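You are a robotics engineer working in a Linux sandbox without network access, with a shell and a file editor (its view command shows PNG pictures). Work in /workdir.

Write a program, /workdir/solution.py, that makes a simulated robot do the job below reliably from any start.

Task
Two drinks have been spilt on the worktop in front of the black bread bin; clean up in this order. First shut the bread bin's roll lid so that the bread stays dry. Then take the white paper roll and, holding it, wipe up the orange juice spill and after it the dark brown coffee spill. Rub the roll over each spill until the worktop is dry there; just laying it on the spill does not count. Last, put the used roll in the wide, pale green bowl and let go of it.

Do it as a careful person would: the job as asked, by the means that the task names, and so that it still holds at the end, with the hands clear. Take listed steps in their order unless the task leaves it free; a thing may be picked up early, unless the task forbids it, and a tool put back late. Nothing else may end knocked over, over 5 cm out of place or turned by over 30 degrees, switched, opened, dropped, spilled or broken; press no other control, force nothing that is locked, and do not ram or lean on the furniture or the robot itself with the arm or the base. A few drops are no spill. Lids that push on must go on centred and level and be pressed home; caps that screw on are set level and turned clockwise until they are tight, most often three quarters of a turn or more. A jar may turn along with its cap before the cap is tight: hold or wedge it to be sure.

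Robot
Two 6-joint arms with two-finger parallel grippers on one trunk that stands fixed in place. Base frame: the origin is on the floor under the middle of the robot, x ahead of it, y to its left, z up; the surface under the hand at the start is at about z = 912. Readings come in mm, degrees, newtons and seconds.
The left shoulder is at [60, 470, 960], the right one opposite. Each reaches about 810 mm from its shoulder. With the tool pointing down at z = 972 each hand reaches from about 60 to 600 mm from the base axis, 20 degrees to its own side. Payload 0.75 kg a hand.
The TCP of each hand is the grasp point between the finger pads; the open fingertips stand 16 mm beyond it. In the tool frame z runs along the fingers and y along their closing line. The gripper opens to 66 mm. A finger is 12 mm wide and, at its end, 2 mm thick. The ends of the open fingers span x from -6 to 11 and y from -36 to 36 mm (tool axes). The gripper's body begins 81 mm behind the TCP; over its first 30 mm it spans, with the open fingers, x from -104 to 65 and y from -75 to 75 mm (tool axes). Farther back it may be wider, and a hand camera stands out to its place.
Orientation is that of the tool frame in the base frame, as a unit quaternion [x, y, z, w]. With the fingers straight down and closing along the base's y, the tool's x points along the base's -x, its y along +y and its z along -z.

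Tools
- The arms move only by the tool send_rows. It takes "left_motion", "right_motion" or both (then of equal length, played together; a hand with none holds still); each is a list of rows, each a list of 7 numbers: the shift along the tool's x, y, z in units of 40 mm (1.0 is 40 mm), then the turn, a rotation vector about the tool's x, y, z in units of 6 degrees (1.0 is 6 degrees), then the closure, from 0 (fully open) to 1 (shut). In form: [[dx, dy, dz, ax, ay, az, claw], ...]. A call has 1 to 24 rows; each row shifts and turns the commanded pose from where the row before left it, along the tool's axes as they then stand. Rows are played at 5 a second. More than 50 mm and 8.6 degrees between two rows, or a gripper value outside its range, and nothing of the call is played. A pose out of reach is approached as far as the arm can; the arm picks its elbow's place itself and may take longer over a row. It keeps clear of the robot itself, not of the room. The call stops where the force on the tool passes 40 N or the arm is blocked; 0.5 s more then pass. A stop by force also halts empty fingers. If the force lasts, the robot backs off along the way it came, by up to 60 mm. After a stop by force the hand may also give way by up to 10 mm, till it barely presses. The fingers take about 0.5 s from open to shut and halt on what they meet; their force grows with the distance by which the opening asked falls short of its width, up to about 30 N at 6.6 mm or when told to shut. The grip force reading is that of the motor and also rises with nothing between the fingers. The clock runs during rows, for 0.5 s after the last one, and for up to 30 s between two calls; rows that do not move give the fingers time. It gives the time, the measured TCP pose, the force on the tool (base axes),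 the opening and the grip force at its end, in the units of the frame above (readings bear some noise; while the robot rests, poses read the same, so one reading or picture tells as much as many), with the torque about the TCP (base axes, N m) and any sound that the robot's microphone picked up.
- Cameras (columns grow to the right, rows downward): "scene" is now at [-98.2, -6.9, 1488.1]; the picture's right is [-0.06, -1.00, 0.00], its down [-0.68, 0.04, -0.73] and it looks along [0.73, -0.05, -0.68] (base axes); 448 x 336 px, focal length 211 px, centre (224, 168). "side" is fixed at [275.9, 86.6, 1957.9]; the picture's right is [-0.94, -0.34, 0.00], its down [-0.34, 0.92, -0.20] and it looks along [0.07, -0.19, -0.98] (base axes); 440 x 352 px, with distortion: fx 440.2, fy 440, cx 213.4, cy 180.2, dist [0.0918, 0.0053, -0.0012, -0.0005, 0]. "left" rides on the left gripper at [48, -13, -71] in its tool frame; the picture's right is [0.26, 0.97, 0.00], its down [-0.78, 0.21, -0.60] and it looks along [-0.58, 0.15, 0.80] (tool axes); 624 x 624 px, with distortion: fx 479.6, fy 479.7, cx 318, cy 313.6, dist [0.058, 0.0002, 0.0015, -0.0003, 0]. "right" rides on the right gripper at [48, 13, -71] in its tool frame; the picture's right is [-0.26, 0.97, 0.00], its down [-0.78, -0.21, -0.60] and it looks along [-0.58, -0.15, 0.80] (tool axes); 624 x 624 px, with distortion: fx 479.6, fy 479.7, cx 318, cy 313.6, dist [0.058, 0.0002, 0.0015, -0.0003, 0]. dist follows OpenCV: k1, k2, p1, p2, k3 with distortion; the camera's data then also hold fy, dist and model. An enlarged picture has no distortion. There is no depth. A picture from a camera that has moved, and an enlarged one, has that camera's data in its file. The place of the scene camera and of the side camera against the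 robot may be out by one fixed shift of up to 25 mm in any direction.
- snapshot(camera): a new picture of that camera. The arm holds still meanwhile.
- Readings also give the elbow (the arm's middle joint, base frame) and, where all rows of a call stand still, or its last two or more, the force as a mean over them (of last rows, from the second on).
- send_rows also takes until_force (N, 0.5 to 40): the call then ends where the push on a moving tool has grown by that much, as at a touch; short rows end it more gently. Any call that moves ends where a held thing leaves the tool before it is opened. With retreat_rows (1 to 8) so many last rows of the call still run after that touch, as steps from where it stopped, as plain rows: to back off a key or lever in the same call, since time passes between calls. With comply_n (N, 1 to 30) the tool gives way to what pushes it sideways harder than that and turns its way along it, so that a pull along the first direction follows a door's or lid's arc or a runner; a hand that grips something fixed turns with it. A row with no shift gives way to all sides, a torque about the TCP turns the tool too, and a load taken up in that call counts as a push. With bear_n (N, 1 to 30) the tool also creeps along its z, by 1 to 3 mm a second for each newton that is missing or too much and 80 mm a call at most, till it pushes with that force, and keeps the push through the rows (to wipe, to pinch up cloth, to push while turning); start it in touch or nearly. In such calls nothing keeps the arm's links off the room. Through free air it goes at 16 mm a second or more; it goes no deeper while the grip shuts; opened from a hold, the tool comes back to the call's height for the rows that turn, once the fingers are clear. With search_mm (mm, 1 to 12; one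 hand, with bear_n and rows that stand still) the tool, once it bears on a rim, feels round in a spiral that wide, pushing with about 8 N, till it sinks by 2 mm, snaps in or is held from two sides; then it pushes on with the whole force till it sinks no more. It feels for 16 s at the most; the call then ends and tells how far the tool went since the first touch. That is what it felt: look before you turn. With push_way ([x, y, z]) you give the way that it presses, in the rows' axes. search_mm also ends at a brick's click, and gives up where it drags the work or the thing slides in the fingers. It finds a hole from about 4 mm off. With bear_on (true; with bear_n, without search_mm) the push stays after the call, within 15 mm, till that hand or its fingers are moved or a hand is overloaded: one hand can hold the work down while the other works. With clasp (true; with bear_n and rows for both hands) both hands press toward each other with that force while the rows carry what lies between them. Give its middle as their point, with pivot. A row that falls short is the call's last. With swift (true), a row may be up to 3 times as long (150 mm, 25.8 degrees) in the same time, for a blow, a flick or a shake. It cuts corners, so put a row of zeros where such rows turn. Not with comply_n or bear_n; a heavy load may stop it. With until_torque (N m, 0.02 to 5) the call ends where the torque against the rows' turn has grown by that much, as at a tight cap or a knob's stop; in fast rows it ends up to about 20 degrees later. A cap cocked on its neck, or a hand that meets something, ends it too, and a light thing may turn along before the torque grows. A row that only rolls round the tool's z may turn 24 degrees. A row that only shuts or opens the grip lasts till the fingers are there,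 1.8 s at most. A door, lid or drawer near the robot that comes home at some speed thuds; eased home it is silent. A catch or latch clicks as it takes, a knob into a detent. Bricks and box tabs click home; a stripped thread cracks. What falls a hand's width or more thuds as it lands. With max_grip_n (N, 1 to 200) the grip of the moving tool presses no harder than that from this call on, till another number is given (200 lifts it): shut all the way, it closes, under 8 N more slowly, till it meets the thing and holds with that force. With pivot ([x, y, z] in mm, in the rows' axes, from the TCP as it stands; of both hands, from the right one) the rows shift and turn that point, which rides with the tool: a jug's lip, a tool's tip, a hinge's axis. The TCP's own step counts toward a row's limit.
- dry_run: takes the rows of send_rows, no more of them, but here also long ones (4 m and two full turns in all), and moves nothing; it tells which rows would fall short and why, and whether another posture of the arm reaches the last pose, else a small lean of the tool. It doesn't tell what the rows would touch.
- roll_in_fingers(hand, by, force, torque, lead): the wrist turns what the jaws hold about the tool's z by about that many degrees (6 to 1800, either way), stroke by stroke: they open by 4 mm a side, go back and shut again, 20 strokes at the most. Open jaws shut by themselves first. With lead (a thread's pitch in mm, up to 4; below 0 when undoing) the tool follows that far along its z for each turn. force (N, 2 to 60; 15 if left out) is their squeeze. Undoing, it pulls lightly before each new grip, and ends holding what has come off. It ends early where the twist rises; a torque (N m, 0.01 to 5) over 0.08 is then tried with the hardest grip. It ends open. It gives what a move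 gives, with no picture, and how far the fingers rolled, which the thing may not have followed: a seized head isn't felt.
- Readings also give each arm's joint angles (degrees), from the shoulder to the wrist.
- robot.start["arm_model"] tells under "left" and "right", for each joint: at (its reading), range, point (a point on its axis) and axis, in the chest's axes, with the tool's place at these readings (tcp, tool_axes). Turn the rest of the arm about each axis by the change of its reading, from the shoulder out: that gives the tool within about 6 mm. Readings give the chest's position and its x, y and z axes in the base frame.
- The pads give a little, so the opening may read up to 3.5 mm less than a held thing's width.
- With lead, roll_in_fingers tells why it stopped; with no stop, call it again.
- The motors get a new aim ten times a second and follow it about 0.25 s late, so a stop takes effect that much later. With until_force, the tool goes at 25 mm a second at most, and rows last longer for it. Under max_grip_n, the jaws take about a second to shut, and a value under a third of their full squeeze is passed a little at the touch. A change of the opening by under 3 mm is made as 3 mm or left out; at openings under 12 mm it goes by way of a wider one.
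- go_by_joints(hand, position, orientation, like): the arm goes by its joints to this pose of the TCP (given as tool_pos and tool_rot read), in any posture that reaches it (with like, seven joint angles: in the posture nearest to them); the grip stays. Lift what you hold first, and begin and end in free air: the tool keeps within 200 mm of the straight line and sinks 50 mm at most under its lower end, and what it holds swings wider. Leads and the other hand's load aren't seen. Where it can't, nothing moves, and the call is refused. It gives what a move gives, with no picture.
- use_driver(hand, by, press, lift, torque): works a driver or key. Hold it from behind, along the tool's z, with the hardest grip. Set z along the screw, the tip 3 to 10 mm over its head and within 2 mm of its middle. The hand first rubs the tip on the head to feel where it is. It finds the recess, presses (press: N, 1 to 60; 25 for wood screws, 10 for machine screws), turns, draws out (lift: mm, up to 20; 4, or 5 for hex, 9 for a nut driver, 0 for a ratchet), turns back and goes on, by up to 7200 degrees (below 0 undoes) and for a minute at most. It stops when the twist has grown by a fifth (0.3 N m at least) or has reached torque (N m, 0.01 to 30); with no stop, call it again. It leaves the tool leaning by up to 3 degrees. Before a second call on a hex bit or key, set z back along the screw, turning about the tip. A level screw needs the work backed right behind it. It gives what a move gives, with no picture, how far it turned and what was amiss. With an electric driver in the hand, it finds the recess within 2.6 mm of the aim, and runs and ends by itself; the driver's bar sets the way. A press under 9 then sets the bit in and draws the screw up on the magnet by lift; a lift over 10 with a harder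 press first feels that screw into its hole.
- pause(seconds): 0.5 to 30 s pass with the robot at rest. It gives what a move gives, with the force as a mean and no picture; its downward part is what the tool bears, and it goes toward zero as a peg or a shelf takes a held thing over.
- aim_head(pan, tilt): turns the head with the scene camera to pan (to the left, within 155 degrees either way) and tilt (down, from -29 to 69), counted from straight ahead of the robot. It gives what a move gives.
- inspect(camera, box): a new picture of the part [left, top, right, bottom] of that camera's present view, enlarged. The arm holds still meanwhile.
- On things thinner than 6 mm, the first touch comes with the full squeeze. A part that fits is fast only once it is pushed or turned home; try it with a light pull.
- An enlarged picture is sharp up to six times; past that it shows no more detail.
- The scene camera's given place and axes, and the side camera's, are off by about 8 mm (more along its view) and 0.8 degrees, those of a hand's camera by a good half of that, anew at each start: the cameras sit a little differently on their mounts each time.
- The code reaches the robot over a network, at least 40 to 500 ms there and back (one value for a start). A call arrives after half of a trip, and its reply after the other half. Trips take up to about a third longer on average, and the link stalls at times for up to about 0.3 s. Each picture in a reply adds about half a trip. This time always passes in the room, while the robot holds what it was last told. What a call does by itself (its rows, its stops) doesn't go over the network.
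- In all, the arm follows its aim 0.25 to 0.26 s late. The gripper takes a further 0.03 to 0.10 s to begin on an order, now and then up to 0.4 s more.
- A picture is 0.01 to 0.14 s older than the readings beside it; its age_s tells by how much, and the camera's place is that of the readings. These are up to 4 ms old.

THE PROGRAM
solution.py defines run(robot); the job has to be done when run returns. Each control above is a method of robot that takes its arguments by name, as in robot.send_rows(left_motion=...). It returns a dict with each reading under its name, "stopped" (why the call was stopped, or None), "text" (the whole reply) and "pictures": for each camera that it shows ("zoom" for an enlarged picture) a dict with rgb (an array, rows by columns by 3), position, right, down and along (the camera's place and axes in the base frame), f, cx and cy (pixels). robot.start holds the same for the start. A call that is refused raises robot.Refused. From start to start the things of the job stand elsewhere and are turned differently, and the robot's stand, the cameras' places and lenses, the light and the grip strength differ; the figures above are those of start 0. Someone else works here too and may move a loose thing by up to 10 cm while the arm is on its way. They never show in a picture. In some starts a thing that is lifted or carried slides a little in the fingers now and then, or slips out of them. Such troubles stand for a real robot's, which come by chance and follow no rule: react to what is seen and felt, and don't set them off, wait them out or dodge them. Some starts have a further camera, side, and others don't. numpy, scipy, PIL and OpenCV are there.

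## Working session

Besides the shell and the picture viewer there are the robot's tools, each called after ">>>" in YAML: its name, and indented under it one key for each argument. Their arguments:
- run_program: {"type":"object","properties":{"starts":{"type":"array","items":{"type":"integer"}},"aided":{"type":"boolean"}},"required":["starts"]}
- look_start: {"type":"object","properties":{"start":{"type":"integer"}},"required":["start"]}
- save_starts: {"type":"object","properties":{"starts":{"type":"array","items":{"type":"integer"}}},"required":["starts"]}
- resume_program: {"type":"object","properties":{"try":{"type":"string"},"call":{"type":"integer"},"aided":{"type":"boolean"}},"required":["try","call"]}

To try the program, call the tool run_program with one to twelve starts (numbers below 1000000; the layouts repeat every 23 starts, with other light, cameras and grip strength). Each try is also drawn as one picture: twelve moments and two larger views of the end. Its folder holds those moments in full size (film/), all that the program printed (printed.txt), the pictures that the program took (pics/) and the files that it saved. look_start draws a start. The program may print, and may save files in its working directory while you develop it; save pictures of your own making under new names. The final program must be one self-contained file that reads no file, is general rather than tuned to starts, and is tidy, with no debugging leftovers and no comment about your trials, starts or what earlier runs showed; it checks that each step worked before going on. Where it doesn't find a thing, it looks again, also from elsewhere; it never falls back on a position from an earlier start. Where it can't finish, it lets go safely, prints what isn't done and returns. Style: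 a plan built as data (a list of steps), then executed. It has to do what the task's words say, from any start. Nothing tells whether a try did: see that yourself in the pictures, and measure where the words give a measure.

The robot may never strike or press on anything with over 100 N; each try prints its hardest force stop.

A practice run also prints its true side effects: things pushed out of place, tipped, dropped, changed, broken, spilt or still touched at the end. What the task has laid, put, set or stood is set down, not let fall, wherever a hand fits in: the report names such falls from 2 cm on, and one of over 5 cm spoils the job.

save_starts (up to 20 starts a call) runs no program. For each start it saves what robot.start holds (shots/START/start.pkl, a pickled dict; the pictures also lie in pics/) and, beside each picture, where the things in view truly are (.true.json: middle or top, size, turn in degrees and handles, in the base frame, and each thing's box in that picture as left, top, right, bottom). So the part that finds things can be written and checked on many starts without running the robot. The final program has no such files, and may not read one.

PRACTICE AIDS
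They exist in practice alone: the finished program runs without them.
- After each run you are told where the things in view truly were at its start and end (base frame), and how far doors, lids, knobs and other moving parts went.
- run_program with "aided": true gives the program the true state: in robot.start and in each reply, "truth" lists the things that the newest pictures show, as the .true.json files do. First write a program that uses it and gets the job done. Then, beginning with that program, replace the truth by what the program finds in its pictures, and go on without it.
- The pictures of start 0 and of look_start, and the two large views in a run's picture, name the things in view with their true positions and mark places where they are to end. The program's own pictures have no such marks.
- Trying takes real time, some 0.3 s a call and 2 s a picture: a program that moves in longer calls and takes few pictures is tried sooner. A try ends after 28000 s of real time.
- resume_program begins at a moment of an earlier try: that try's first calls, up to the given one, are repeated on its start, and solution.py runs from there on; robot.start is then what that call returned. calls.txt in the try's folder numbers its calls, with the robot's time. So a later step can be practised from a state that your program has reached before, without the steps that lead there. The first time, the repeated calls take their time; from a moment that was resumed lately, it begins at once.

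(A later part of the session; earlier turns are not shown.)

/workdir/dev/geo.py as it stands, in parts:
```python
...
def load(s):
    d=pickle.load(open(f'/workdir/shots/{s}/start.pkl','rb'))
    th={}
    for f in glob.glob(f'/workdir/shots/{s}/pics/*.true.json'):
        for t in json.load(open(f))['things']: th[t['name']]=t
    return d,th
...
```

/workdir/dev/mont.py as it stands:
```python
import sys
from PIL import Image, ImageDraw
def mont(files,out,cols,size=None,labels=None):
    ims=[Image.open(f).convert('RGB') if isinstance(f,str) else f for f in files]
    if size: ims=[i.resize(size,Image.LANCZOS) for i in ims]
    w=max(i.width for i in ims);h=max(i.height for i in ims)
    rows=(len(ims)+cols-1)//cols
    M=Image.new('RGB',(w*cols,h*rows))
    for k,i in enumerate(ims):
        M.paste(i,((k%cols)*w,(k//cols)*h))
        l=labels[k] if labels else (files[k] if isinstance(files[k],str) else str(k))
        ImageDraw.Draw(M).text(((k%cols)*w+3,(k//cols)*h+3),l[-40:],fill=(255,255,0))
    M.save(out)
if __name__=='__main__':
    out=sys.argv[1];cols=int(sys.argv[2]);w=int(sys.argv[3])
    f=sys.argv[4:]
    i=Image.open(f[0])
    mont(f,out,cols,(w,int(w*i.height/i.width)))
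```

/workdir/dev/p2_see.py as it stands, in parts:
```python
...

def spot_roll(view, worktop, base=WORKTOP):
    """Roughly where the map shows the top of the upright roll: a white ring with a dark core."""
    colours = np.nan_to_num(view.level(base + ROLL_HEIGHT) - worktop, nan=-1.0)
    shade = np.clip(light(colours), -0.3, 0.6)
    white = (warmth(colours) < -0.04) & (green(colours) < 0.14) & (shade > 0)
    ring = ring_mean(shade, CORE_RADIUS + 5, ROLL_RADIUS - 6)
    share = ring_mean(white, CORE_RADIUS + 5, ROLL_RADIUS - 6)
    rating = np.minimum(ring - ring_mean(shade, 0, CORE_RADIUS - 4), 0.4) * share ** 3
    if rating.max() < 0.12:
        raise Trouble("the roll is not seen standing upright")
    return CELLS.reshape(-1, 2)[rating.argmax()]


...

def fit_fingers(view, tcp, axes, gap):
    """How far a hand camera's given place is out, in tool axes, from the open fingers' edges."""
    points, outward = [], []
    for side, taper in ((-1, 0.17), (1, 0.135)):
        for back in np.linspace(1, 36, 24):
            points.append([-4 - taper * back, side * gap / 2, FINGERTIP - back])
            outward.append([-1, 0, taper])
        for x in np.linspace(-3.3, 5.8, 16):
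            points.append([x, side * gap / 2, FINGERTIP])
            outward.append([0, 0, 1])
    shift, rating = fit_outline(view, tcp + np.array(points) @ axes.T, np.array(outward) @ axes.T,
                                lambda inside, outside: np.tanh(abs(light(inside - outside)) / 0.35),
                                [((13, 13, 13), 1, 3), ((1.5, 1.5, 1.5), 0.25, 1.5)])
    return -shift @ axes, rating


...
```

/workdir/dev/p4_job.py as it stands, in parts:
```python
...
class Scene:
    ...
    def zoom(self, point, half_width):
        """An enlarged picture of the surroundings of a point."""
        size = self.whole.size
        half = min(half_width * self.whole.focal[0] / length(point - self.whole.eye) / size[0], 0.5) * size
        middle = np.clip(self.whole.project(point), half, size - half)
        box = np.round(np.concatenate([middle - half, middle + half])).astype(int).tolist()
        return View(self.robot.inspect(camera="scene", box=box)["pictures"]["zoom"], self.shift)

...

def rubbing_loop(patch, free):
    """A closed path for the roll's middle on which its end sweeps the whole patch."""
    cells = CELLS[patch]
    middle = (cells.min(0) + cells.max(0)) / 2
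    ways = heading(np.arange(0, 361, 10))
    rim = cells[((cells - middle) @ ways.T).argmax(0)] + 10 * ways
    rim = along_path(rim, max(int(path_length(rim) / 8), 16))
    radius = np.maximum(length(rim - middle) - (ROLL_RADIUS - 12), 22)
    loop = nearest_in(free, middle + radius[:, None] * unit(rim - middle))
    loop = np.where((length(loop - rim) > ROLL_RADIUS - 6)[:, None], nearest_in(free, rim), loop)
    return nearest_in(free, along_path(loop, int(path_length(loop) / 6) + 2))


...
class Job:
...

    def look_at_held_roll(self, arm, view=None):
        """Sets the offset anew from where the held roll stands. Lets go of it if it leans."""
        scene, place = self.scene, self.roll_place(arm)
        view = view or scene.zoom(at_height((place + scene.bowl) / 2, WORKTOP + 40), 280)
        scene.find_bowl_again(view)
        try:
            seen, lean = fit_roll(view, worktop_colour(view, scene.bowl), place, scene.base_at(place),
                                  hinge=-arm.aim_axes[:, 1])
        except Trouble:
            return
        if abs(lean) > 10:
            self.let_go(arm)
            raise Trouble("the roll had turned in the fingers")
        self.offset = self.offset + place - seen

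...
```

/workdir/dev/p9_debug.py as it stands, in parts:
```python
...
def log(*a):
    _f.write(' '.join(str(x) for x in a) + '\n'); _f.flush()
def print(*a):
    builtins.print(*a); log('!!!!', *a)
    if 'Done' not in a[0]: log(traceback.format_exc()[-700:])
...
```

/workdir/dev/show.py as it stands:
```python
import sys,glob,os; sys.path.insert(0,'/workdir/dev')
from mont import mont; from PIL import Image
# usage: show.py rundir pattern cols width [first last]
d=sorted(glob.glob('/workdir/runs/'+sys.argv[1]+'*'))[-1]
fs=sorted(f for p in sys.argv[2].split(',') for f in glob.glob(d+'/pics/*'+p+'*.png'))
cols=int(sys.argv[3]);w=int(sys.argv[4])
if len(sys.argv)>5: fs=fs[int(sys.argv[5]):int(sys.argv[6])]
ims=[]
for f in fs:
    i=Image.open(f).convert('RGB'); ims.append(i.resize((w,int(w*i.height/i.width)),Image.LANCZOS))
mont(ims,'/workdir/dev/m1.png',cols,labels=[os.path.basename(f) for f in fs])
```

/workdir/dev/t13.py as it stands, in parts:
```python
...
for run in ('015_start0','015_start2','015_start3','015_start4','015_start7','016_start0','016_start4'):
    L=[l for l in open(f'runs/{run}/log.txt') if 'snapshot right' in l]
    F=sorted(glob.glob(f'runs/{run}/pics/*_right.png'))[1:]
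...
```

>>> run_program:
  starts: [0]
  aided: true

```text
start 0: the program ran to its end; ended at 549 s after 233 calls; force stops 1, the hardest at 40 N; side effects: none; picture: runs/017_start0/film.png
truly, at the start (base frame, mm): bread bin roll middle [772.0, -175.0, 1076.0], turned to 48.0 degrees (shut 0.0, open 68.0); toilet roll middle [354.0, 58.0, 962.0], turned -164.0 degrees; pasta bowl4 top [340.0, -170.0, 919.0], turned 0.0 degrees; checked tea towel middle [368.0, 390.0, 982.0], its own corners [[377.0, 264.0, 931.0], [393.0, 476.0, 920.0], [349.0, 515.0, 969.0], [361.0, 284.0, 941.0]], 25% lying open; pasta bowl middle [340.0, -170.0, 935.0], turned 0.0 degrees; food tub middle [485.0, 463.0, 978.0], turned 0.0 degrees; food tub middle [485.0, 465.0, 961.0], turned 0.0 degrees; glass middle [538.0, 303.0, 978.0], turned 0.0 degrees; dish rack middle [577.0, 395.0, 976.0], turned 0.0 degrees; mixing bowl middle [650.0, 467.0, 983.0], turned 0.0 degrees; dish brush middle [677.0, 645.0, 1030.0], turned 1.0 degrees; bowl middle [650.0, 322.0, 964.0], turned 0.0 degrees
truly, at the end (base frame, mm): bread bin roll middle [673.0, -173.0, 1037.0], turned to -0.0 degrees (shut 0.0, open 68.0); toilet roll middle [540.0, -137.0, 962.0], turned 169.0 degrees; pasta bowl4 top [329.0, -154.0, 919.0], turned 1.0 degrees; checked tea towel middle [368.0, 390.0, 982.0], its own corners [[377.0, 264.0, 931.0], [393.0, 476.0, 920.0], [349.0, 515.0, 969.0], [361.0, 284.0, 941.0]], 25% lying open; food tub middle [485.0, 463.0, 978.0], turned 0.0 degrees; food tub middle [485.0, 465.0, 961.0], turned 0.0 degrees; glass middle [538.0, 303.0, 978.0], turned 0.0 degrees; dish rack middle [577.0, 395.0, 976.0], turned 0.0 degrees; mixing bowl middle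 [650.0, 467.0, 983.0], turned 0.0 degrees; pasta bowl middle [329.0, -154.0, 935.0], turned 1.0 degrees; oven function knob middle [268.0, -550.0, 788.0], turned to 0.0 degrees (shut 0.0, open 270.0); large frying pan middle [592.0, -530.0, 954.0], turned 154.0 degrees; bowl middle [650.0, 322.0, 964.0], turned 0.0 degrees
truly, parts that move: bread bin roll turns from 0 (shut) to 68 (open) degrees: 48 at the start, -0 to 48.9 on the way, -0 at the end; oven function knob turns from 0 (shut) to 270 (open) degrees: 0 at the start, 0 to 0 on the way, 0 at the end; washing machine start button slides from 0 (shut) to 2 (open) mm: -0 at the start, -0 to -0 on the way, -0 at the end; oven temperature knob turns from 0 (shut) to 260 (open) degrees: 0 at the start, 0 to 0 on the way, 0 at the end; washing machine power button slides from 0 (shut) to 2 (open) mm: -0 at the start, -0 to -0 on the way, -0 at the end; left wall socket switch turns from -7 (shut) to 7 (open) degrees: 7 at the start, 7 to 7 on the way, 7 at the end; right wall socket switch turns from -7 (shut) to 7 (open) degrees: 7 at the start, 7 to 7 on the way, 7 at the end; washing machine soap drawer slides from 0 (shut) to 200 (open) mm: 0 at the start, 0 to 0 on the way, 0 at the end
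take the paper roll: the finger does not go into the core
wipe up the coffee: stopped: stopped in row 15 (right hand): the force on the tool passed its limit at 40 N (the readings are from after the stop); the commanded pose is now the measured one
wipe up the coffee: too little of the spill's outline is seen
wipe up the coffee: too little of the spill's outline is seen
wipe up the coffee: too little of the spill's outline is seen
wipe up the coffee: too little of the spill's outline is seen
wipe up the coffee: too little of the spill's outline is seen
Not done: wipe up the coffee; put the roll in the bowl; make sure that the bin is still shut; take the hands away
```

```bash
cd /workdir; cat > dev/lg.py <<'E'
import sys,glob,re
# usage: lg.py run [first call] [last call] [mode: s = states only]
d=sorted(glob.glob('/workdir/runs/'+sys.argv[1]+'*'))[-1]
a=int(sys.argv[2]) if len(sys.argv)>2 else 0; b=int(sys.argv[3]) if len(sys.argv)>3 else 9999
brief=len(sys.argv)>4; n=0; last=''
for l in open(d+'/log.txt'):
    m=re.match(r' +(\d+) (\w+)',l)
    if m: n=int(m.group(1))
    if not a<=n<=b: continue
    if not (m or l[0] in '<>!R'): continue
    if 'fit_fingers' in l or 'spot_roll' in l or 'rubbing_loop' in l or 'look_at_held' in l or l.startswith(('> check','< look_under')): continue
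    if m and m.group(2) not in 'rl':
        t=re.findall(r"\('(toilet|pasta )', \[([^\]]*)\], ([-\d.]+), ([-\d.]+)",l)
        l=' '.join(f"{x[0][0]}[{x[1]}]{x[2]},{x[3]}" for x in t)
        if l==last or not l: continue
        last=l; l=f' {n} '+l
    elif m and brief and 'heard' not in l and 'stopped' not in l: continue
    l=re.sub(r'(\d)\.\d+',r'\1',l) if not m or m.group(2) not in 'rl' else re.sub(r' t [\d.]+','',re.sub(r'(\d)\.\d*(?=[,\] ].*gap)',r'\1',l))
    l=re.sub(r'\s+',' ',l).replace('[ ','[').replace(' ]',']').replace(', ',' ').replace('. ',' ').replace('.]',']').replace("'juice': ",'j').replace("'coffee': ",'c').replace(' None','')
    print(l[:170])
E
python3 dev/lg.py 017 30 200 s; python3 dev/lg.py 017 31 62; python3 dev/show.py 017 zoom,left 6 280 9 39
```

```text
 30 t[354 58 962]0,-164 p[340 -170 935]0,0
< fit_roll [365 45] 0 
> grasp right [365 45] 26 
< fit_core [363 63 1000] 
 34 t[346 29 962]0,-164 p[340 -170 935]0,0
< fit_core [354 33 1002] 
< fit_core [350 33 1006] 
< fit_core [350 31 1006] 
!!!! take the paper roll: the finger does not go into the core 
<run_path>.Trouble: the finger does not go into the core 
> recover 
< recover off [-6 15] z bowl [349 -178] front [618 -184] -0 {j15460 c12428} 
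> take_roll 1 
< fit_roll [357 16] 0 
> grasp right [357 16] 26 
< fit_core [356 31 1001] 
< fit_core [352 29 1006] 
< fit_core [350 31 1006] 
< grasp off [-6 15] z 1009 bowl [348 -178] front [618 -184] -0 {j15460 c12428} 
 61 t[348 33 963]1,-172 p[340 -170 935]0,0
< fit_roll [361 21] 0 
< take_roll off [-9 11] z 1009 bowl [349 -178] front [618 -184] -0 {j15460 c12428} 
> wipe 0 
> carry right [472 -302] 23 
< carry off [-9 11] z 1009 bowl [349 -178] front [618 -184] -0 {j15460 c12428} 
 70 t[462 -289 963]1,157 p[340 -170 935]0,0
< fit_roll [473 -307] 0 
< check_spill [8923] off [-10 17] z 1011 bowl [348 -178] front [618 -184] -0 {j15144 c12428} 
> rub juice coffee 6 
< rub off [-10 17] z 1011 bowl [348 -178] front [618 -184] -0 {j520 c12428} 
 85 t[460 -333 963]2,155 p[340 -170 935]0,0
< fit_roll [455 -335] 6 
< check_spill [8896] off [3 1] z 1010 bowl [348 -178] front [618 -184] -0 {j520 c12428} 
 87 t[490 -271 962]1,155 p[340 -170 935]0,0
< fit_roll [501 -287] 0 
< check_spill [9057] off [-10 16] z 1010 bowl [348 -178] front [618 -184] -0 {j520 c12428} 
> make_room juice coffee {'bowl': 0 'bin': 0} 
 91 t[425 -302 964]3,155 p[335 -162 935]0,1
< fit_roll [437 -319] 0 
< check_spill [8722] off [-11 15] z 1010 bowl [344 -171] front [618 -184] -0 {j520 c12428} 
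< make_room off [-11 15] z 1010 bowl [344 -171] front [618 -184] -0 {j520 c12428} 
> rub juice coffee 4 
< rub off [-11 15] z 1010 bowl [344 -171] front [618 -184] -0 {j104 c12428} 
 99 t[457 -332 963]2,155 p[335 -162 935]0,1
< fit_roll [469 -348] 0 
< check_spill [9047] off [-13 15] z 1010 bowl [344 -171] front [618 -184] -0 {j104 c12428} 
 101 t[467 -253 962]2,155 p[335 -162 935]0,1
< fit_roll [476 -267] 0 
< check_spill [8821] off [-9 14] z 1010 bowl [344 -171] front [618 -184] -0 {j104 c12428} 
> make_room juice coffee {'bowl': 1 'bin': 0} 
 105 t[427 -306 964]3,155 p[334 -161 935]0,1
< fit_roll [439 -322] 0 
< check_spill [8747] off [-12 14] z 1010 bowl [343 -169] front [618 -184] -0 {j104 c12428} 
< make_room off [-12 14] z 1010 bowl [343 -169] front [618 -184] -0 {j104 c12428} 
> rub juice coffee 4 
< rub off [-12 14] z 1010 bowl [343 -169] front [618 -184] -0 {j60 c12428} 
 111 t[456 -335 963]2,155 p[334 -161 935]0,1
< fit_roll [468 -351] 0 
< check_spill [9033] off [-12 15] z 1010 bowl [343 -169] front [618 -184] -0 {j60 c12428} 
 113 t[465 -254 962]2,155 p[334 -161 935]0,1
< fit_roll [479 -271] 0 
< check_spill [8852] off [-13 15] z 1010 bowl [343 -169] front [618 -184] -0 {j60 c12428} 
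> make_room juice coffee {'bowl': 2 'bin': 0} 
 117 t[423 -304 964]3,155 p[330 -154 935]0,1
< fit_roll [435 -321] 0 
< check_spill [8722] off [-11 14] z 1010 bowl [338 -162] front [618 -184] -0 {j60 c12428} 
< make_room off [-11 14] z 1010 bowl [338 -162] front [618 -184] -0 {j60 c12428} 
> rub juice coffee 4 
< rub off [-11 14] z 1010 bowl [338 -162] front [618 -184] -0 {j0 c12428} 
 123 t[456 -333 963]2,155 p[330 -154 935]0,1
< fit_roll [467 -350] 0 
< check_spill [9032] off [-12 16] z 1010 bowl [338 -162] front [618 -184] -0 {j0 c12428} 
 125 t[458 -249 962]2,155 p[330 -154 935]0,1
< fit_roll [467 -264] 0 
< check_spill [8744] off [-9 13] z 1010 bowl [338 -162] front [618 -184] -0 {j0 c12428} 
< wipe off [-9 13] z 1010 bowl [338 -162] front [618 -184] -0 {j0 c12428} 
> wipe 0 
> look_under_rim left coffee 
 128 t[455 -247 962]1,166 p[330 -154 935]0,1
< align_with_map [548 -130 912] -7 [-3 29 -23] 
< fit_roll [464 -256] 0 
 130 t[456 -247 962]1,166 p[330 -154 935]0,1
< check_spill [8705] off [-11 10] z 1009 bowl [338 -162] front [618 -184] -0 {j0 c16208} 
> rub coffee 6 
< rub off [-11 10] z 1009 bowl [338 -162] front [618 -184] -0 {j0 c492} 
 148 t[531 -307 963]2,167 p[329 -154 935]0,1
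< fit_roll [544 -323] 0 
 149 t[531 -308 963]2,167 p[329 -154 935]0,1
< check_spill [9459] off [-13 15] z 1009 bowl [338 -162] front [618 -184] -0 {j0 c532} 
> make_room coffee {'bowl': 0 'bin': 0} 
 153 t[522 -147 962]1,167 p[329 -154 935]0,1
< fit_roll [532 -163] 0 
 154 t[521 -147 963]1,167 p[329 -154 935]0,1
< check_spill [8971] off [-9 17] z 1009 bowl [338 -162] front [618 -184] -0 {j0 c532} 
< make_room off [-9 17] z 1009 bowl [338 -162] front [618 -184] -0 {j0 c532} 
> rub coffee 4 
< rub off [-9 17] z 1009 bowl [338 -162] front [618 -184] -0 {j0 c380} 
 161 t[533 -300 964]3,168 p[329 -154 935]0,1
< fit_roll [543 -315] 3 
< check_spill [9425] off [-10 14] z 1009 bowl [338 -162] front [618 -184] -0 {j0 c396} 
> make_room coffee {'bowl': 0 'bin': 1} 
 166 t[525 -147 963]2,167 p[329 -154 935]0,1
< fit_roll [536 -166] 0 
 167 t[524 -147 963]2,167 p[329 -154 935]0,1
< check_spill [9010] off [-10 18] z 1009 bowl [338 -162] front [619 -184] -0 {j0 c396} 
< make_room off [-10 18] z 1009 bowl [338 -162] front [619 -184] -0 {j0 c396} 
> rub coffee 4 
< rub off [-10 18] z 1009 bowl [338 -162] front [619 -184] -0 {j0 c248} 
 174 t[531 -299 964]4,167 p[329 -154 935]0,1
< fit_roll [540 -315] 3 
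< check_spill [9405] off [-9 15] z 1009 bowl [338 -162] front [619 -184] -0 {j0 c140} 
> make_room coffee {'bowl': 0 'bin': 2} 
 177 r 15 B tcp [567 -163 1009] aim [583 -172 1009] F [-1 -0 1] gap 29.2 ['stops so far: 1 the hardest at 40 N' 'stopped in row 15 (right hand): the force on the tool pas
!!!! wipe up the coffee: stopped: stopped in row 15 (right hand): the force on the tool passed its limit at 40 N (the readings are from after the stop); the commanded pos
<run_path>.Trouble: stopped: stopped in row 15 (right hand): the force on the tool passed its limit at 40 N (the readings are from after the stop); the commanded pose is 
> recover 
< recover off [-9 15] z 1009 bowl [338 -162] front [619 -184] -0 {j0 c140} 
> wipe 1 
> look_under_rim left coffee 
 184 t[545 -138 965]2,169 p[329 -154 935]0,1
!!!! wipe up the coffee: too little of the spill's outline is seen 
<run_path>.Trouble: too little of the spill's outline is seen 
> recover 
< recover off [-9 15] z 1009 bowl [338 -162] front [619 -184] -0 {j0 c140} 
> wipe 2 
> look_under_rim left coffee 
 191 t[545 -135 964]3,169 p[329 -154 935]0,1
!!!! wipe up the coffee: too little of the spill's outline is seen 
<run_path>.Trouble: too little of the spill's outline is seen 
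> recover 
< recover off [-9 15] z 1009 bowl [338 -162] front [619 -184] -0 {j0 c140} 
> wipe 3 
> look_under_rim left coffee 
!!!! wipe up the coffee: too little of the spill's outline is seen 
<run_path>.Trouble: too little of the spill's outline is seen 
> recover 
 31 r 18 tcp [360 9 1081] aim [359 4 1109] F [16 28 12] gap 65.9 
 32 t[354 58 962]0,-164 p[340 -170 935]0,0
< fit_core [363 63 1000] 
 33 r 5 tcp [374 19 1064] aim [376 21 1075] F [-15 -22 -9] gap 65.9 
 34 t[346 29 962]0,-164 p[340 -170 935]0,0
< fit_core [354 33 1002] 
 35 r 5 tcp [377 9 1010] aim [376 6 1037] F [14 24 5] gap 65.9 
< fit_core [350 33 1006] 
 37 r 3 tcp [372 2 1026] aim [369 2 1058] F [0 -2 -10] gap 65.9 
< fit_core [350 31 1006] 
 39 r 7 tcp [376 11 1030] aim [376 14 1036] F [-4 -9 -0] gap 65.9 
!!!! take the paper roll: the finger does not go into the core 
<run_path>.Trouble: the finger does not go into the core 
> recover 
 40 r 4 tcp [376 11 1030] aim [376 14 1036] F [-3 -8 0] gap 65.9 
 41 r 8 tcp [367 0 1055] aim [364 -2 1087] F [-0 -2 -10] gap 65.9 
 42 r 17 tcp [304 -467 1178] aim [300 -470 1190] F [-0 1 -10] gap 65.9 
 43 r 0 tcp [303 -469 1179] aim [300 -470 1190] F [2 1 -9] gap 65.9 
 44 l 3 tcp [302 470 1188] aim [300 470 1190] F [9 -0 13] gap 65.9 
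 45 l 0 tcp [302 470 1187] aim [300 470 1190] F [6 0 9] gap 65.9 
< recover off [-6 15] z bowl [349 -178] front [618 -184] -0 {j15460 c12428} 
> take_roll 1 
< fit_roll [357 16] 0 
> grasp right [357 16] 26 
 48 r 17 tcp [350 -22 1096] aim [350 -24 1109] F [6 12 10] gap 65.9 
< fit_core [356 31 1001] 
 50 r 6 tcp [367 -7 1059] aim [370 -7 1061] F [1 5 7] gap 65.9 
< fit_core [352 29 1006] 
 52 r 3 tcp [373 0 1031] aim [374 2 1033] F [3 3 7] gap 65.9 
< fit_core [350 31 1006] 
 54 r 9 tcp [378 13 1001] aim [379 15 1006] F [-1 -3 4] gap 65.9 
 55 r 4 tcp [378 13 999] aim [379 15 1006] F [-10 -18 -0] gap 32.4 
 56 r 4 tcp [378 13 999] aim [379 15 1006] F [-3 -4 2] gap 59.4 
 57 r 1 tcp [378 13 1003] aim [379 15 1013] F [-12 -20 -7] gap 59.4 
 58 r 1 tcp [377 12 1004] aim [379 15 1016] F [-12 -19 -7] gap 59.4 
 59 r 1 tcp [378 13 1010] aim [379 15 1020] F [-14 -21 -8] gap 59.4 
 60 r 4 tcp [378 13 1009] aim [379 15 1020] F [-10 -14 0] gap 29.9 
< grasp off [-6 15] z 1009 bowl [348 -178] front [618 -184] -0 {j15460 c12428} 
 61 t[348 33 963]1,-172 p[340 -170 935]0,0
< fit_roll [361 21] 0 
< take_roll off [-9 11] z 1009 bowl [349 -178] front [618 -184] -0 {j15460 c12428} 
> wipe 0 
> carry right [472 -302] 23 
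 62 r 4 tcp [378 14 1038] aim [379 15 1050] F [-14 -23 -10] gap 29.9 
```

View /workdir/dev/m1.png

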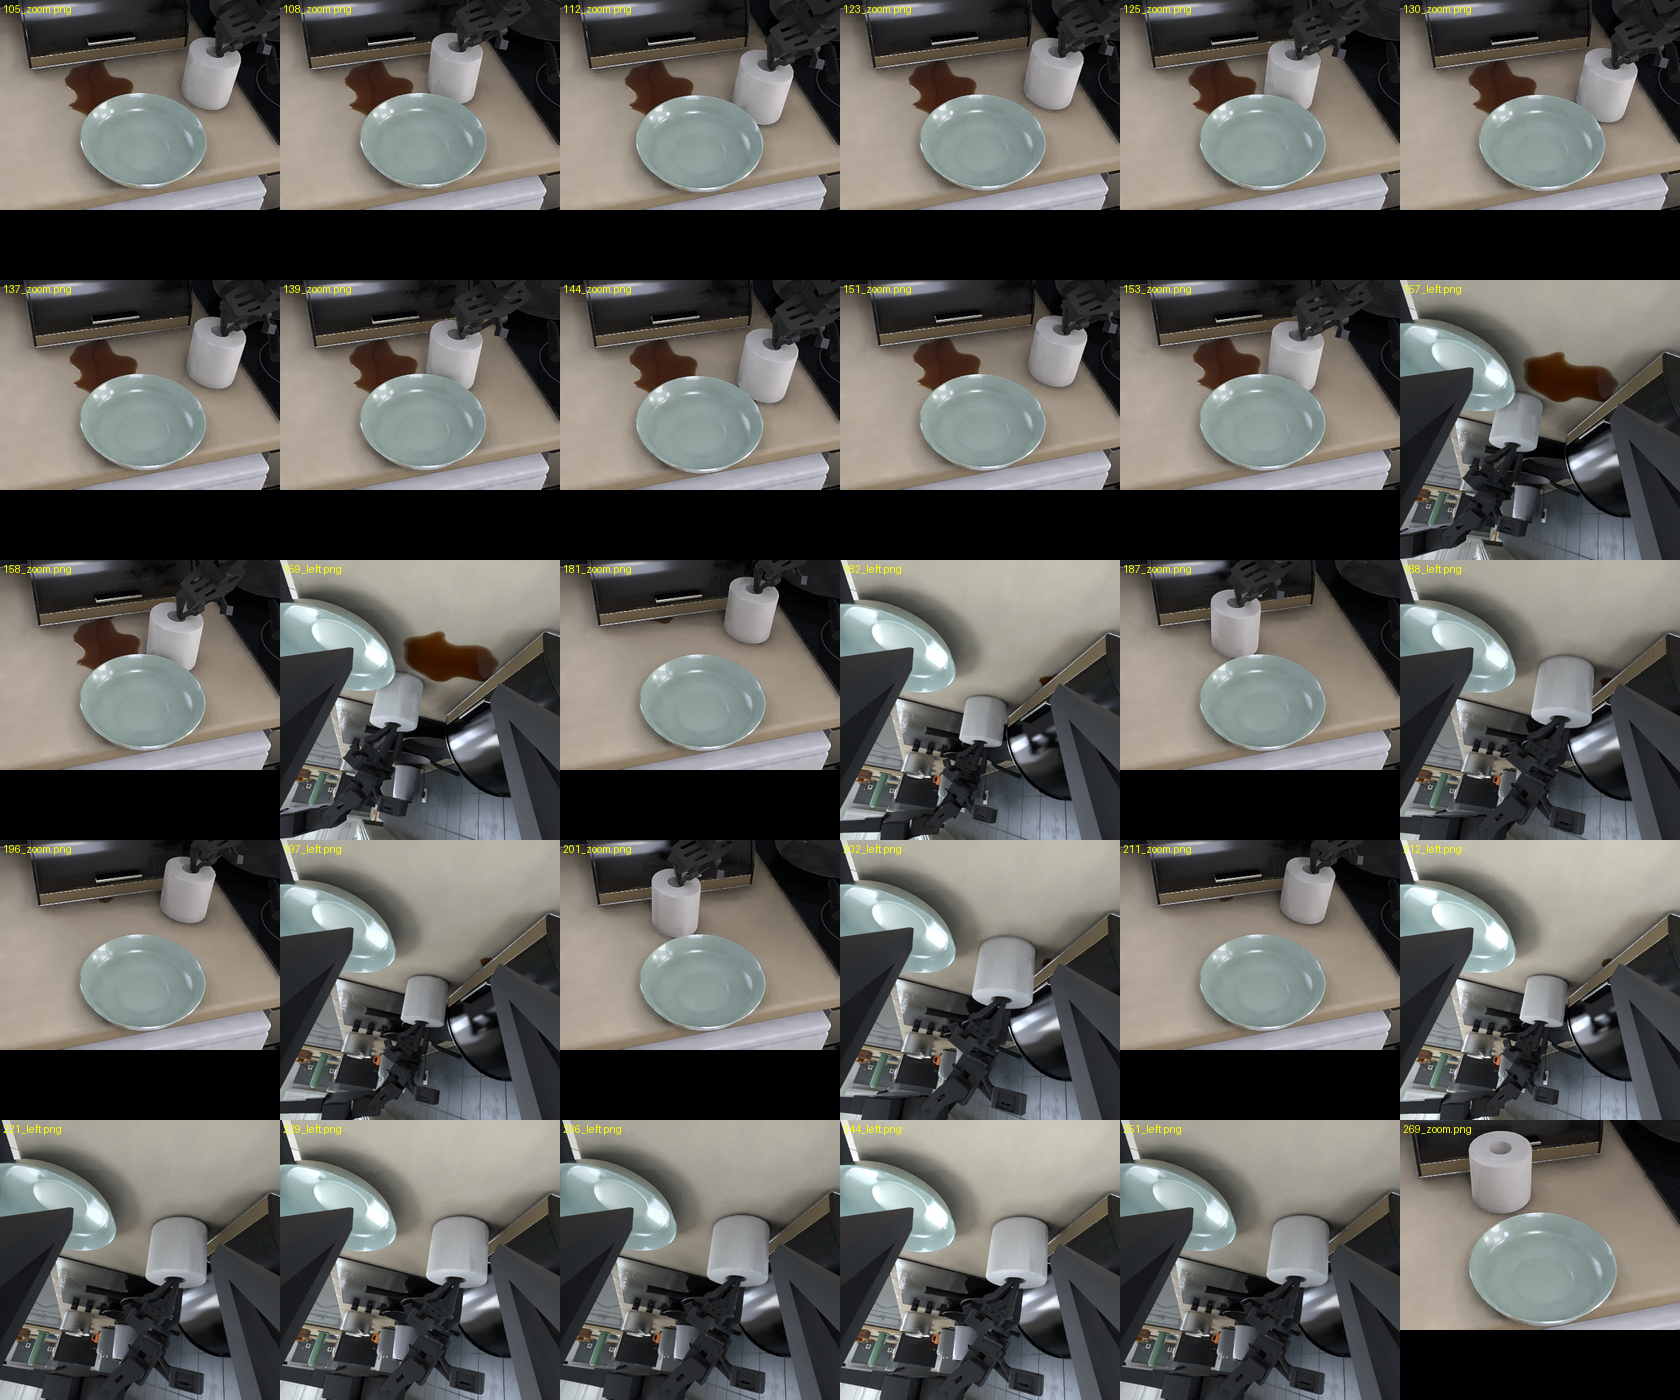

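```bash
cd /workdir; python3 dev/lg.py 017 86 90 | grep " r "; python3 dev/lg.py 017 131 177 | grep " r "| cut -c1-90; python3 - <<'E'
from PIL import Image
import glob,sys; sys.path.insert(0,'dev')
from mont import mont
ims=[Image.open(f'runs/017_start0/pics/{n}_zoom.png').crop((120,60,260,130)).resize((560,280),Image.LANCZOS) for n in ('181','196','211')]
fs=sorted(glob.glob('runs/017_start0/map_*.png')); print(fs)
ims+=[Image.open(f).resize((560,480),Image.NEAREST) for f in (fs[2],fs[-6],fs[-1])]
mont(ims,'dev/m1.png',3)
E
```

```text
 86 r 11 B tcp [503 -301 1010] aim [504 -296 1010] F [-14 -9 6] gap 29.5 
 88 r 10 B tcp [447 -336 1010] aim [446 -340 1010] F [15 6 11] gap 29.5 
 89 r 13 B tcp [428 -312 1011] aim [425 -308 1010] F [15 1 13] gap 29.2 
 90 r 5 B tcp [438 -334 1010] aim [446 -340 1011] F [-12 0 6] gap 29.2 
 131 r 17 B tcp [557 -185 1009] aim [556 -178 1009] F [-19 -14 9] gap 29.5 
 132 r 24 B tcp [488 -106 1010] aim [556 -178 1009] F [-14 -15 -4] gap 29.9 
 133 r 24 B tcp [513 -190 1009] aim [556 -178 1009] F [-18 -9 0] gap 29.2 
 134 r 24 B tcp [551 -124 1009] aim [556 -178 1009] F [22 13 23] gap 29.5 
 135 r 24 B tcp [504 -180 1009] aim [556 -178 1009] F [17 13 11] gap 29.2 
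 136 r 24 B tcp [558 -162 1009] aim [556 -178 1009] F [-16 -13 7] gap 29.2 
 137 r 24 B tcp [486 -101 1009] aim [556 -178 1009] F [9 11 18] gap 29.5 
 138 r 23 B tcp [526 -189 1009] aim [556 -178 1009] F [-19 -8 5] gap 29.2 
 139 r 23 B tcp [542 -126 1009] aim [556 -178 1009] F [22 12 20] gap 29.5 
 140 r 23 B tcp [504 -180 1009] aim [556 -178 1009] F [15 13 11] gap 29.2 
 141 r 23 B tcp [557 -169 1009] aim [556 -178 1009] F [-17 -14 5] gap 29.2 
 142 r 23 B tcp [483 -101 1010] aim [556 -178 1009] F [-13 -14 -1] gap 29.5 
 143 r 23 B tcp [512 -190 1009] aim [556 -178 1009] F [-18 -9 1] gap 29.2 
 144 r 23 B tcp [559 -122 1008] aim [556 -178 1009] F [23 13 24] gap 29.2 
 145 r 23 B tcp [502 -163 1009] aim [556 -178 1009] F [15 15 12] gap 29.2 
 146 r 23 B tcp [553 -180 1009] aim [556 -178 1009] F [-18 -11 4] gap 29.2 
 147 r 22 B tcp [549 -335 1009] aim [550 -342 1009] F [18 7 11] gap 29.5 
 150 r 22 B tcp [539 -180 1009] aim [536 -173 1009] F [-8 -10 10] gap 29.2 
 151 r 12 B tcp [562 -166 1009] aim [569 -173 1009] F [-23 -11 8] gap 29.5 
 152 r 5 B tcp [541 -173 1009] aim [536 -173 1009] F [21 9 18] gap 29.5 
 155 r 3 B tcp [552 -168 1009] aim [559 -171 1009] F [-19 -10 1] gap 29.5 
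 156 r 20 B tcp [556 -173 1009] aim [559 -171 1009] F [-19 -13 -2] gap 29.5 
 157 r 20 B tcp [556 -171 1009] aim [559 -171 1009] F [-20 -13 -2] gap 29.5 
 158 r 20 B tcp [556 -169 1009] aim [559 -171 1009] F [-20 -13 -3] gap 29.5 
 159 r 19 B tcp [555 -173 1009] aim [559 -171 1009] F [-19 -13 -4] gap 29.5 
 160 r 22 B tcp [551 -328 1009] aim [553 -335 1009] F [20 6 9] gap 29.2 
 163 r 21 B tcp [542 -182 1009] aim [540 -174 1009] F [-12 -13 9] gap 29.2 
 164 r 13 B tcp [565 -166 1009] aim [578 -174 1009] F [-34 -17 10] gap 29.2 
 165 r 5 B tcp [544 -174 1009] aim [540 -174 1009] F [21 9 17] gap 29.5 
 168 r 3 B tcp [554 -167 1009] aim [559 -168 1009] F [-19 -12 0] gap 29.5 
 169 r 21 B tcp [556 -165 1009] aim [559 -168 1009] F [-19 -14 -4] gap 29.5 
 170 r 20 B tcp [556 -166 1010] aim [559 -168 1009] F [-20 -14 -4] gap 29.5 
 171 r 20 B tcp [555 -168 1009] aim [559 -168 1009] F [-20 -13 -3] gap 29.5 
 172 r 20 B tcp [555 -170 1010] aim [559 -168 1009] F [-20 -13 -5] gap 29.5 
 173 r 22 B tcp [548 -327 1009] aim [551 -334 1010] F [18 6 9] gap 29.2 
 176 r 21 B tcp [541 -181 1009] aim [540 -173 1009] F [-11 -13 12] gap 29.2 
 177 r 15 B tcp [567 -163 1009] aim [583 -172 1009] F [-1 -0 1] gap 29.2 ['stops so far: 1
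['runs/017_start0/map_011.png', 'runs/017_start0/map_070.png', 'runs/017_start0/map_085.png', 'runs/017_start0/map_087.png', 'runs/017_start0/map_091.png', 'runs/017_start0/map_099.png', 'runs/017_start0/map_101.png', 'runs/017_start0/map_105.png', 'runs/017_start0/map_111.png', 'runs/017_start0/map_113.png', 'runs/017_start0/map_117.png', 'runs/017_start0/map_123.png', 'runs/017_start0/map_125.png', 'runs/017_start0/map_128.png', 'runs/017_start0/map_130.png', 'runs/017_start0/map_149.png', 'runs/017_start0/map_154.png', 'runs/017_start0/map_162.png', 'runs/017_start0/map_167.png', 'runs/017_start0/map_175.png']
```

View /workdir/dev/m1.png

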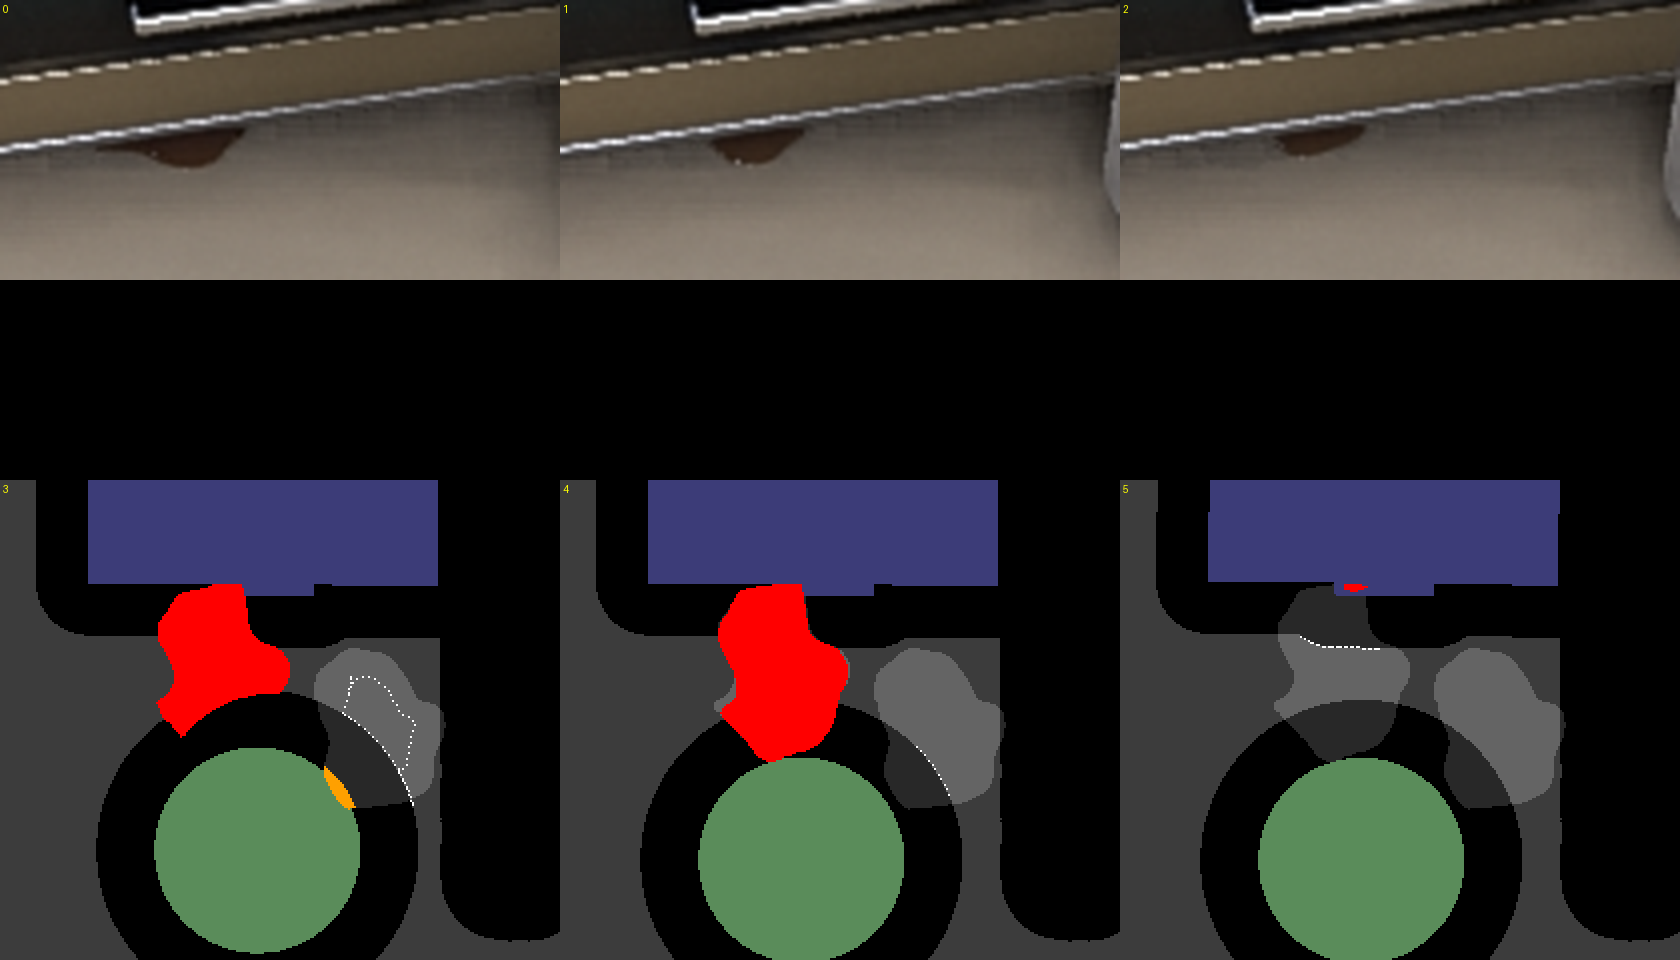

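```bash
cd /workdir; python3 -c "
import json,glob
seen=set()
for f in glob.glob('shots/0/pics/*.true.json')+glob.glob('shots/4/pics/*.true.json'):
  for t in json.load(open(f))['things']:
    if t['name'] in('bread bin','bread bin roll') and t['name'] not in seen: seen.add(t['name']); print(f,t)
"; python3 - <<'E'
import pickle
D=pickle.load(open('/workdir/runs/012_start2/data.pkl','rb'))
for t in D['sl']['truth']+D['sr']['truth']:
    if 'bin' in t['name'] or 'socket' in t['name']: print(t)
E
grep -E "^(x6|along|back|push)" runs/010_start1/log.txt | sed 's/ J .*//; s/rot err [^F]*//' | cut -c1-120; python3 - <<'E'
from PIL import Image
import glob,sys; sys.path.insert(0,'/workdir/dev')
from mont import mont
fs=sorted(glob.glob('/workdir/runs/010_start1/pics/*zoom.png')); print(len(fs))
ims=[Image.open(f) for f in fs[-3:]]+[Image.open('/workdir/runs/017_start0/pics/011_right.png').resize((448,448)),Image.open('/workdir/shots/0/pics/000_side.png'),Image.open('/workdir/shots/0/pics/000_right.png').resize((448,448))]
mont(ims,'/workdir/dev/m1.png',3)
E
```

```text
shots/0/pics/000_side.true.json {'name': 'bread bin roll', 'centre': [772.0, -175.0, 1076.0], 'handles': [[677.0, -175.0, 1083.0]], 'moves': 'turns', 'axis': [0.0, 1.0, 0.0], 'pivot': [765.0, -175.0, 942.0], 'now': 48.0, 'shut_open': [0.0, 68.0], 'box': [-1, 0, 115, 151]}
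{'name': 'bread bin roll', 'centre': [822.0, -175.0, 1076.0], 'handles': [[727.0, -175.0, 1083.0]], 'moves': 'turns', 'axis': [0.0, 1.0, 0.0], 'pivot': [815.0, -175.0, 942.0], 'now': 48.0, 'shut_open': [0.0, 68.0]}
{'name': 'bread bin roll', 'centre': [822.0, -175.0, 1076.0], 'handles': [[727.0, -175.0, 1083.0]], 'moves': 'turns', 'axis': [0.0, 1.0, 0.0], 'pivot': [815.0, -175.0, 942.0], 'now': 48.0, 'shut_open': [0.0, 68.0]}
{'name': 'bread bin', 'centre': [789.0, -175.0, 1005.0], 'size': [350.0, 262.0, 187.0], 'yaw': -90.0, 'tilt': 0, 'foot_top_z': [912.0, 1099.0]}
x604 t 192.8 cmd [ 617. -163. 1025.] err [ -5.2   1.7 -17.2] F [-13.7, -6.6, 9.8] gap 30.4 32.8
x609 t 194.8 cmd [ 622. -163. 1025.] err [ -8.3   4.5 -17.4] F [-9.1, -3.3, 14.7] gap 30.2 33.6
x614 t 196.8 cmd [ 627. -163. 1025.] err [ -9.2   9.1 -16.3] F [0.1, 4.8, 20.1] gap 30.2 32.7
x619 t 198.8 cmd [ 632. -163. 1025.] err [-10.8  11.6 -16.2] F [-5.5, 2.9, 21.9] gap 30.4 33.1
along t 203.4 cmd [ 625. -173. 1025.] err [ -5.3  13.6 -17. ] F [14.9, 14.6, 14.4] gap 30.5 33.1
along ([568.0, -273.0, 962.0], 0, -36.0, None) ([389.0, -171.0, 935.0], 0, -1.0, None) ([797.0, -173.0, 1005.0], 0, -91.
x620 t 216.7 cmd [ 633. -103. 1025.] err [ -4.9   2.6 -18.3] F [-16.8, -10.1, 11.2] gap 31.1 32.9
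x625 t 218.9 cmd [ 638. -108. 1025.] err [ -7.4   7.3 -18.4] F [-11.3, -3.5, 14.1] gap 31.5 32.4
x625 t 221.9 cmd [ 638. -123. 1025.] err [ -7.9  10.4 -16.5] F [-14.4, -5.6, 1.6] gap 30.2 33.0
x622 t 225.0 cmd [ 635. -138. 1025.] err [ -4.9   9.3 -16.9] F [1.5, 4.1, 5.6] gap 30.2 33.2
along ([567.0, -273.0, 962.0], 0, -36.0, None) ([389.0, -171.0, 935.0], 0, -1.0, None) ([797.0, -173.0, 1005.0], 0, -91.
12
```

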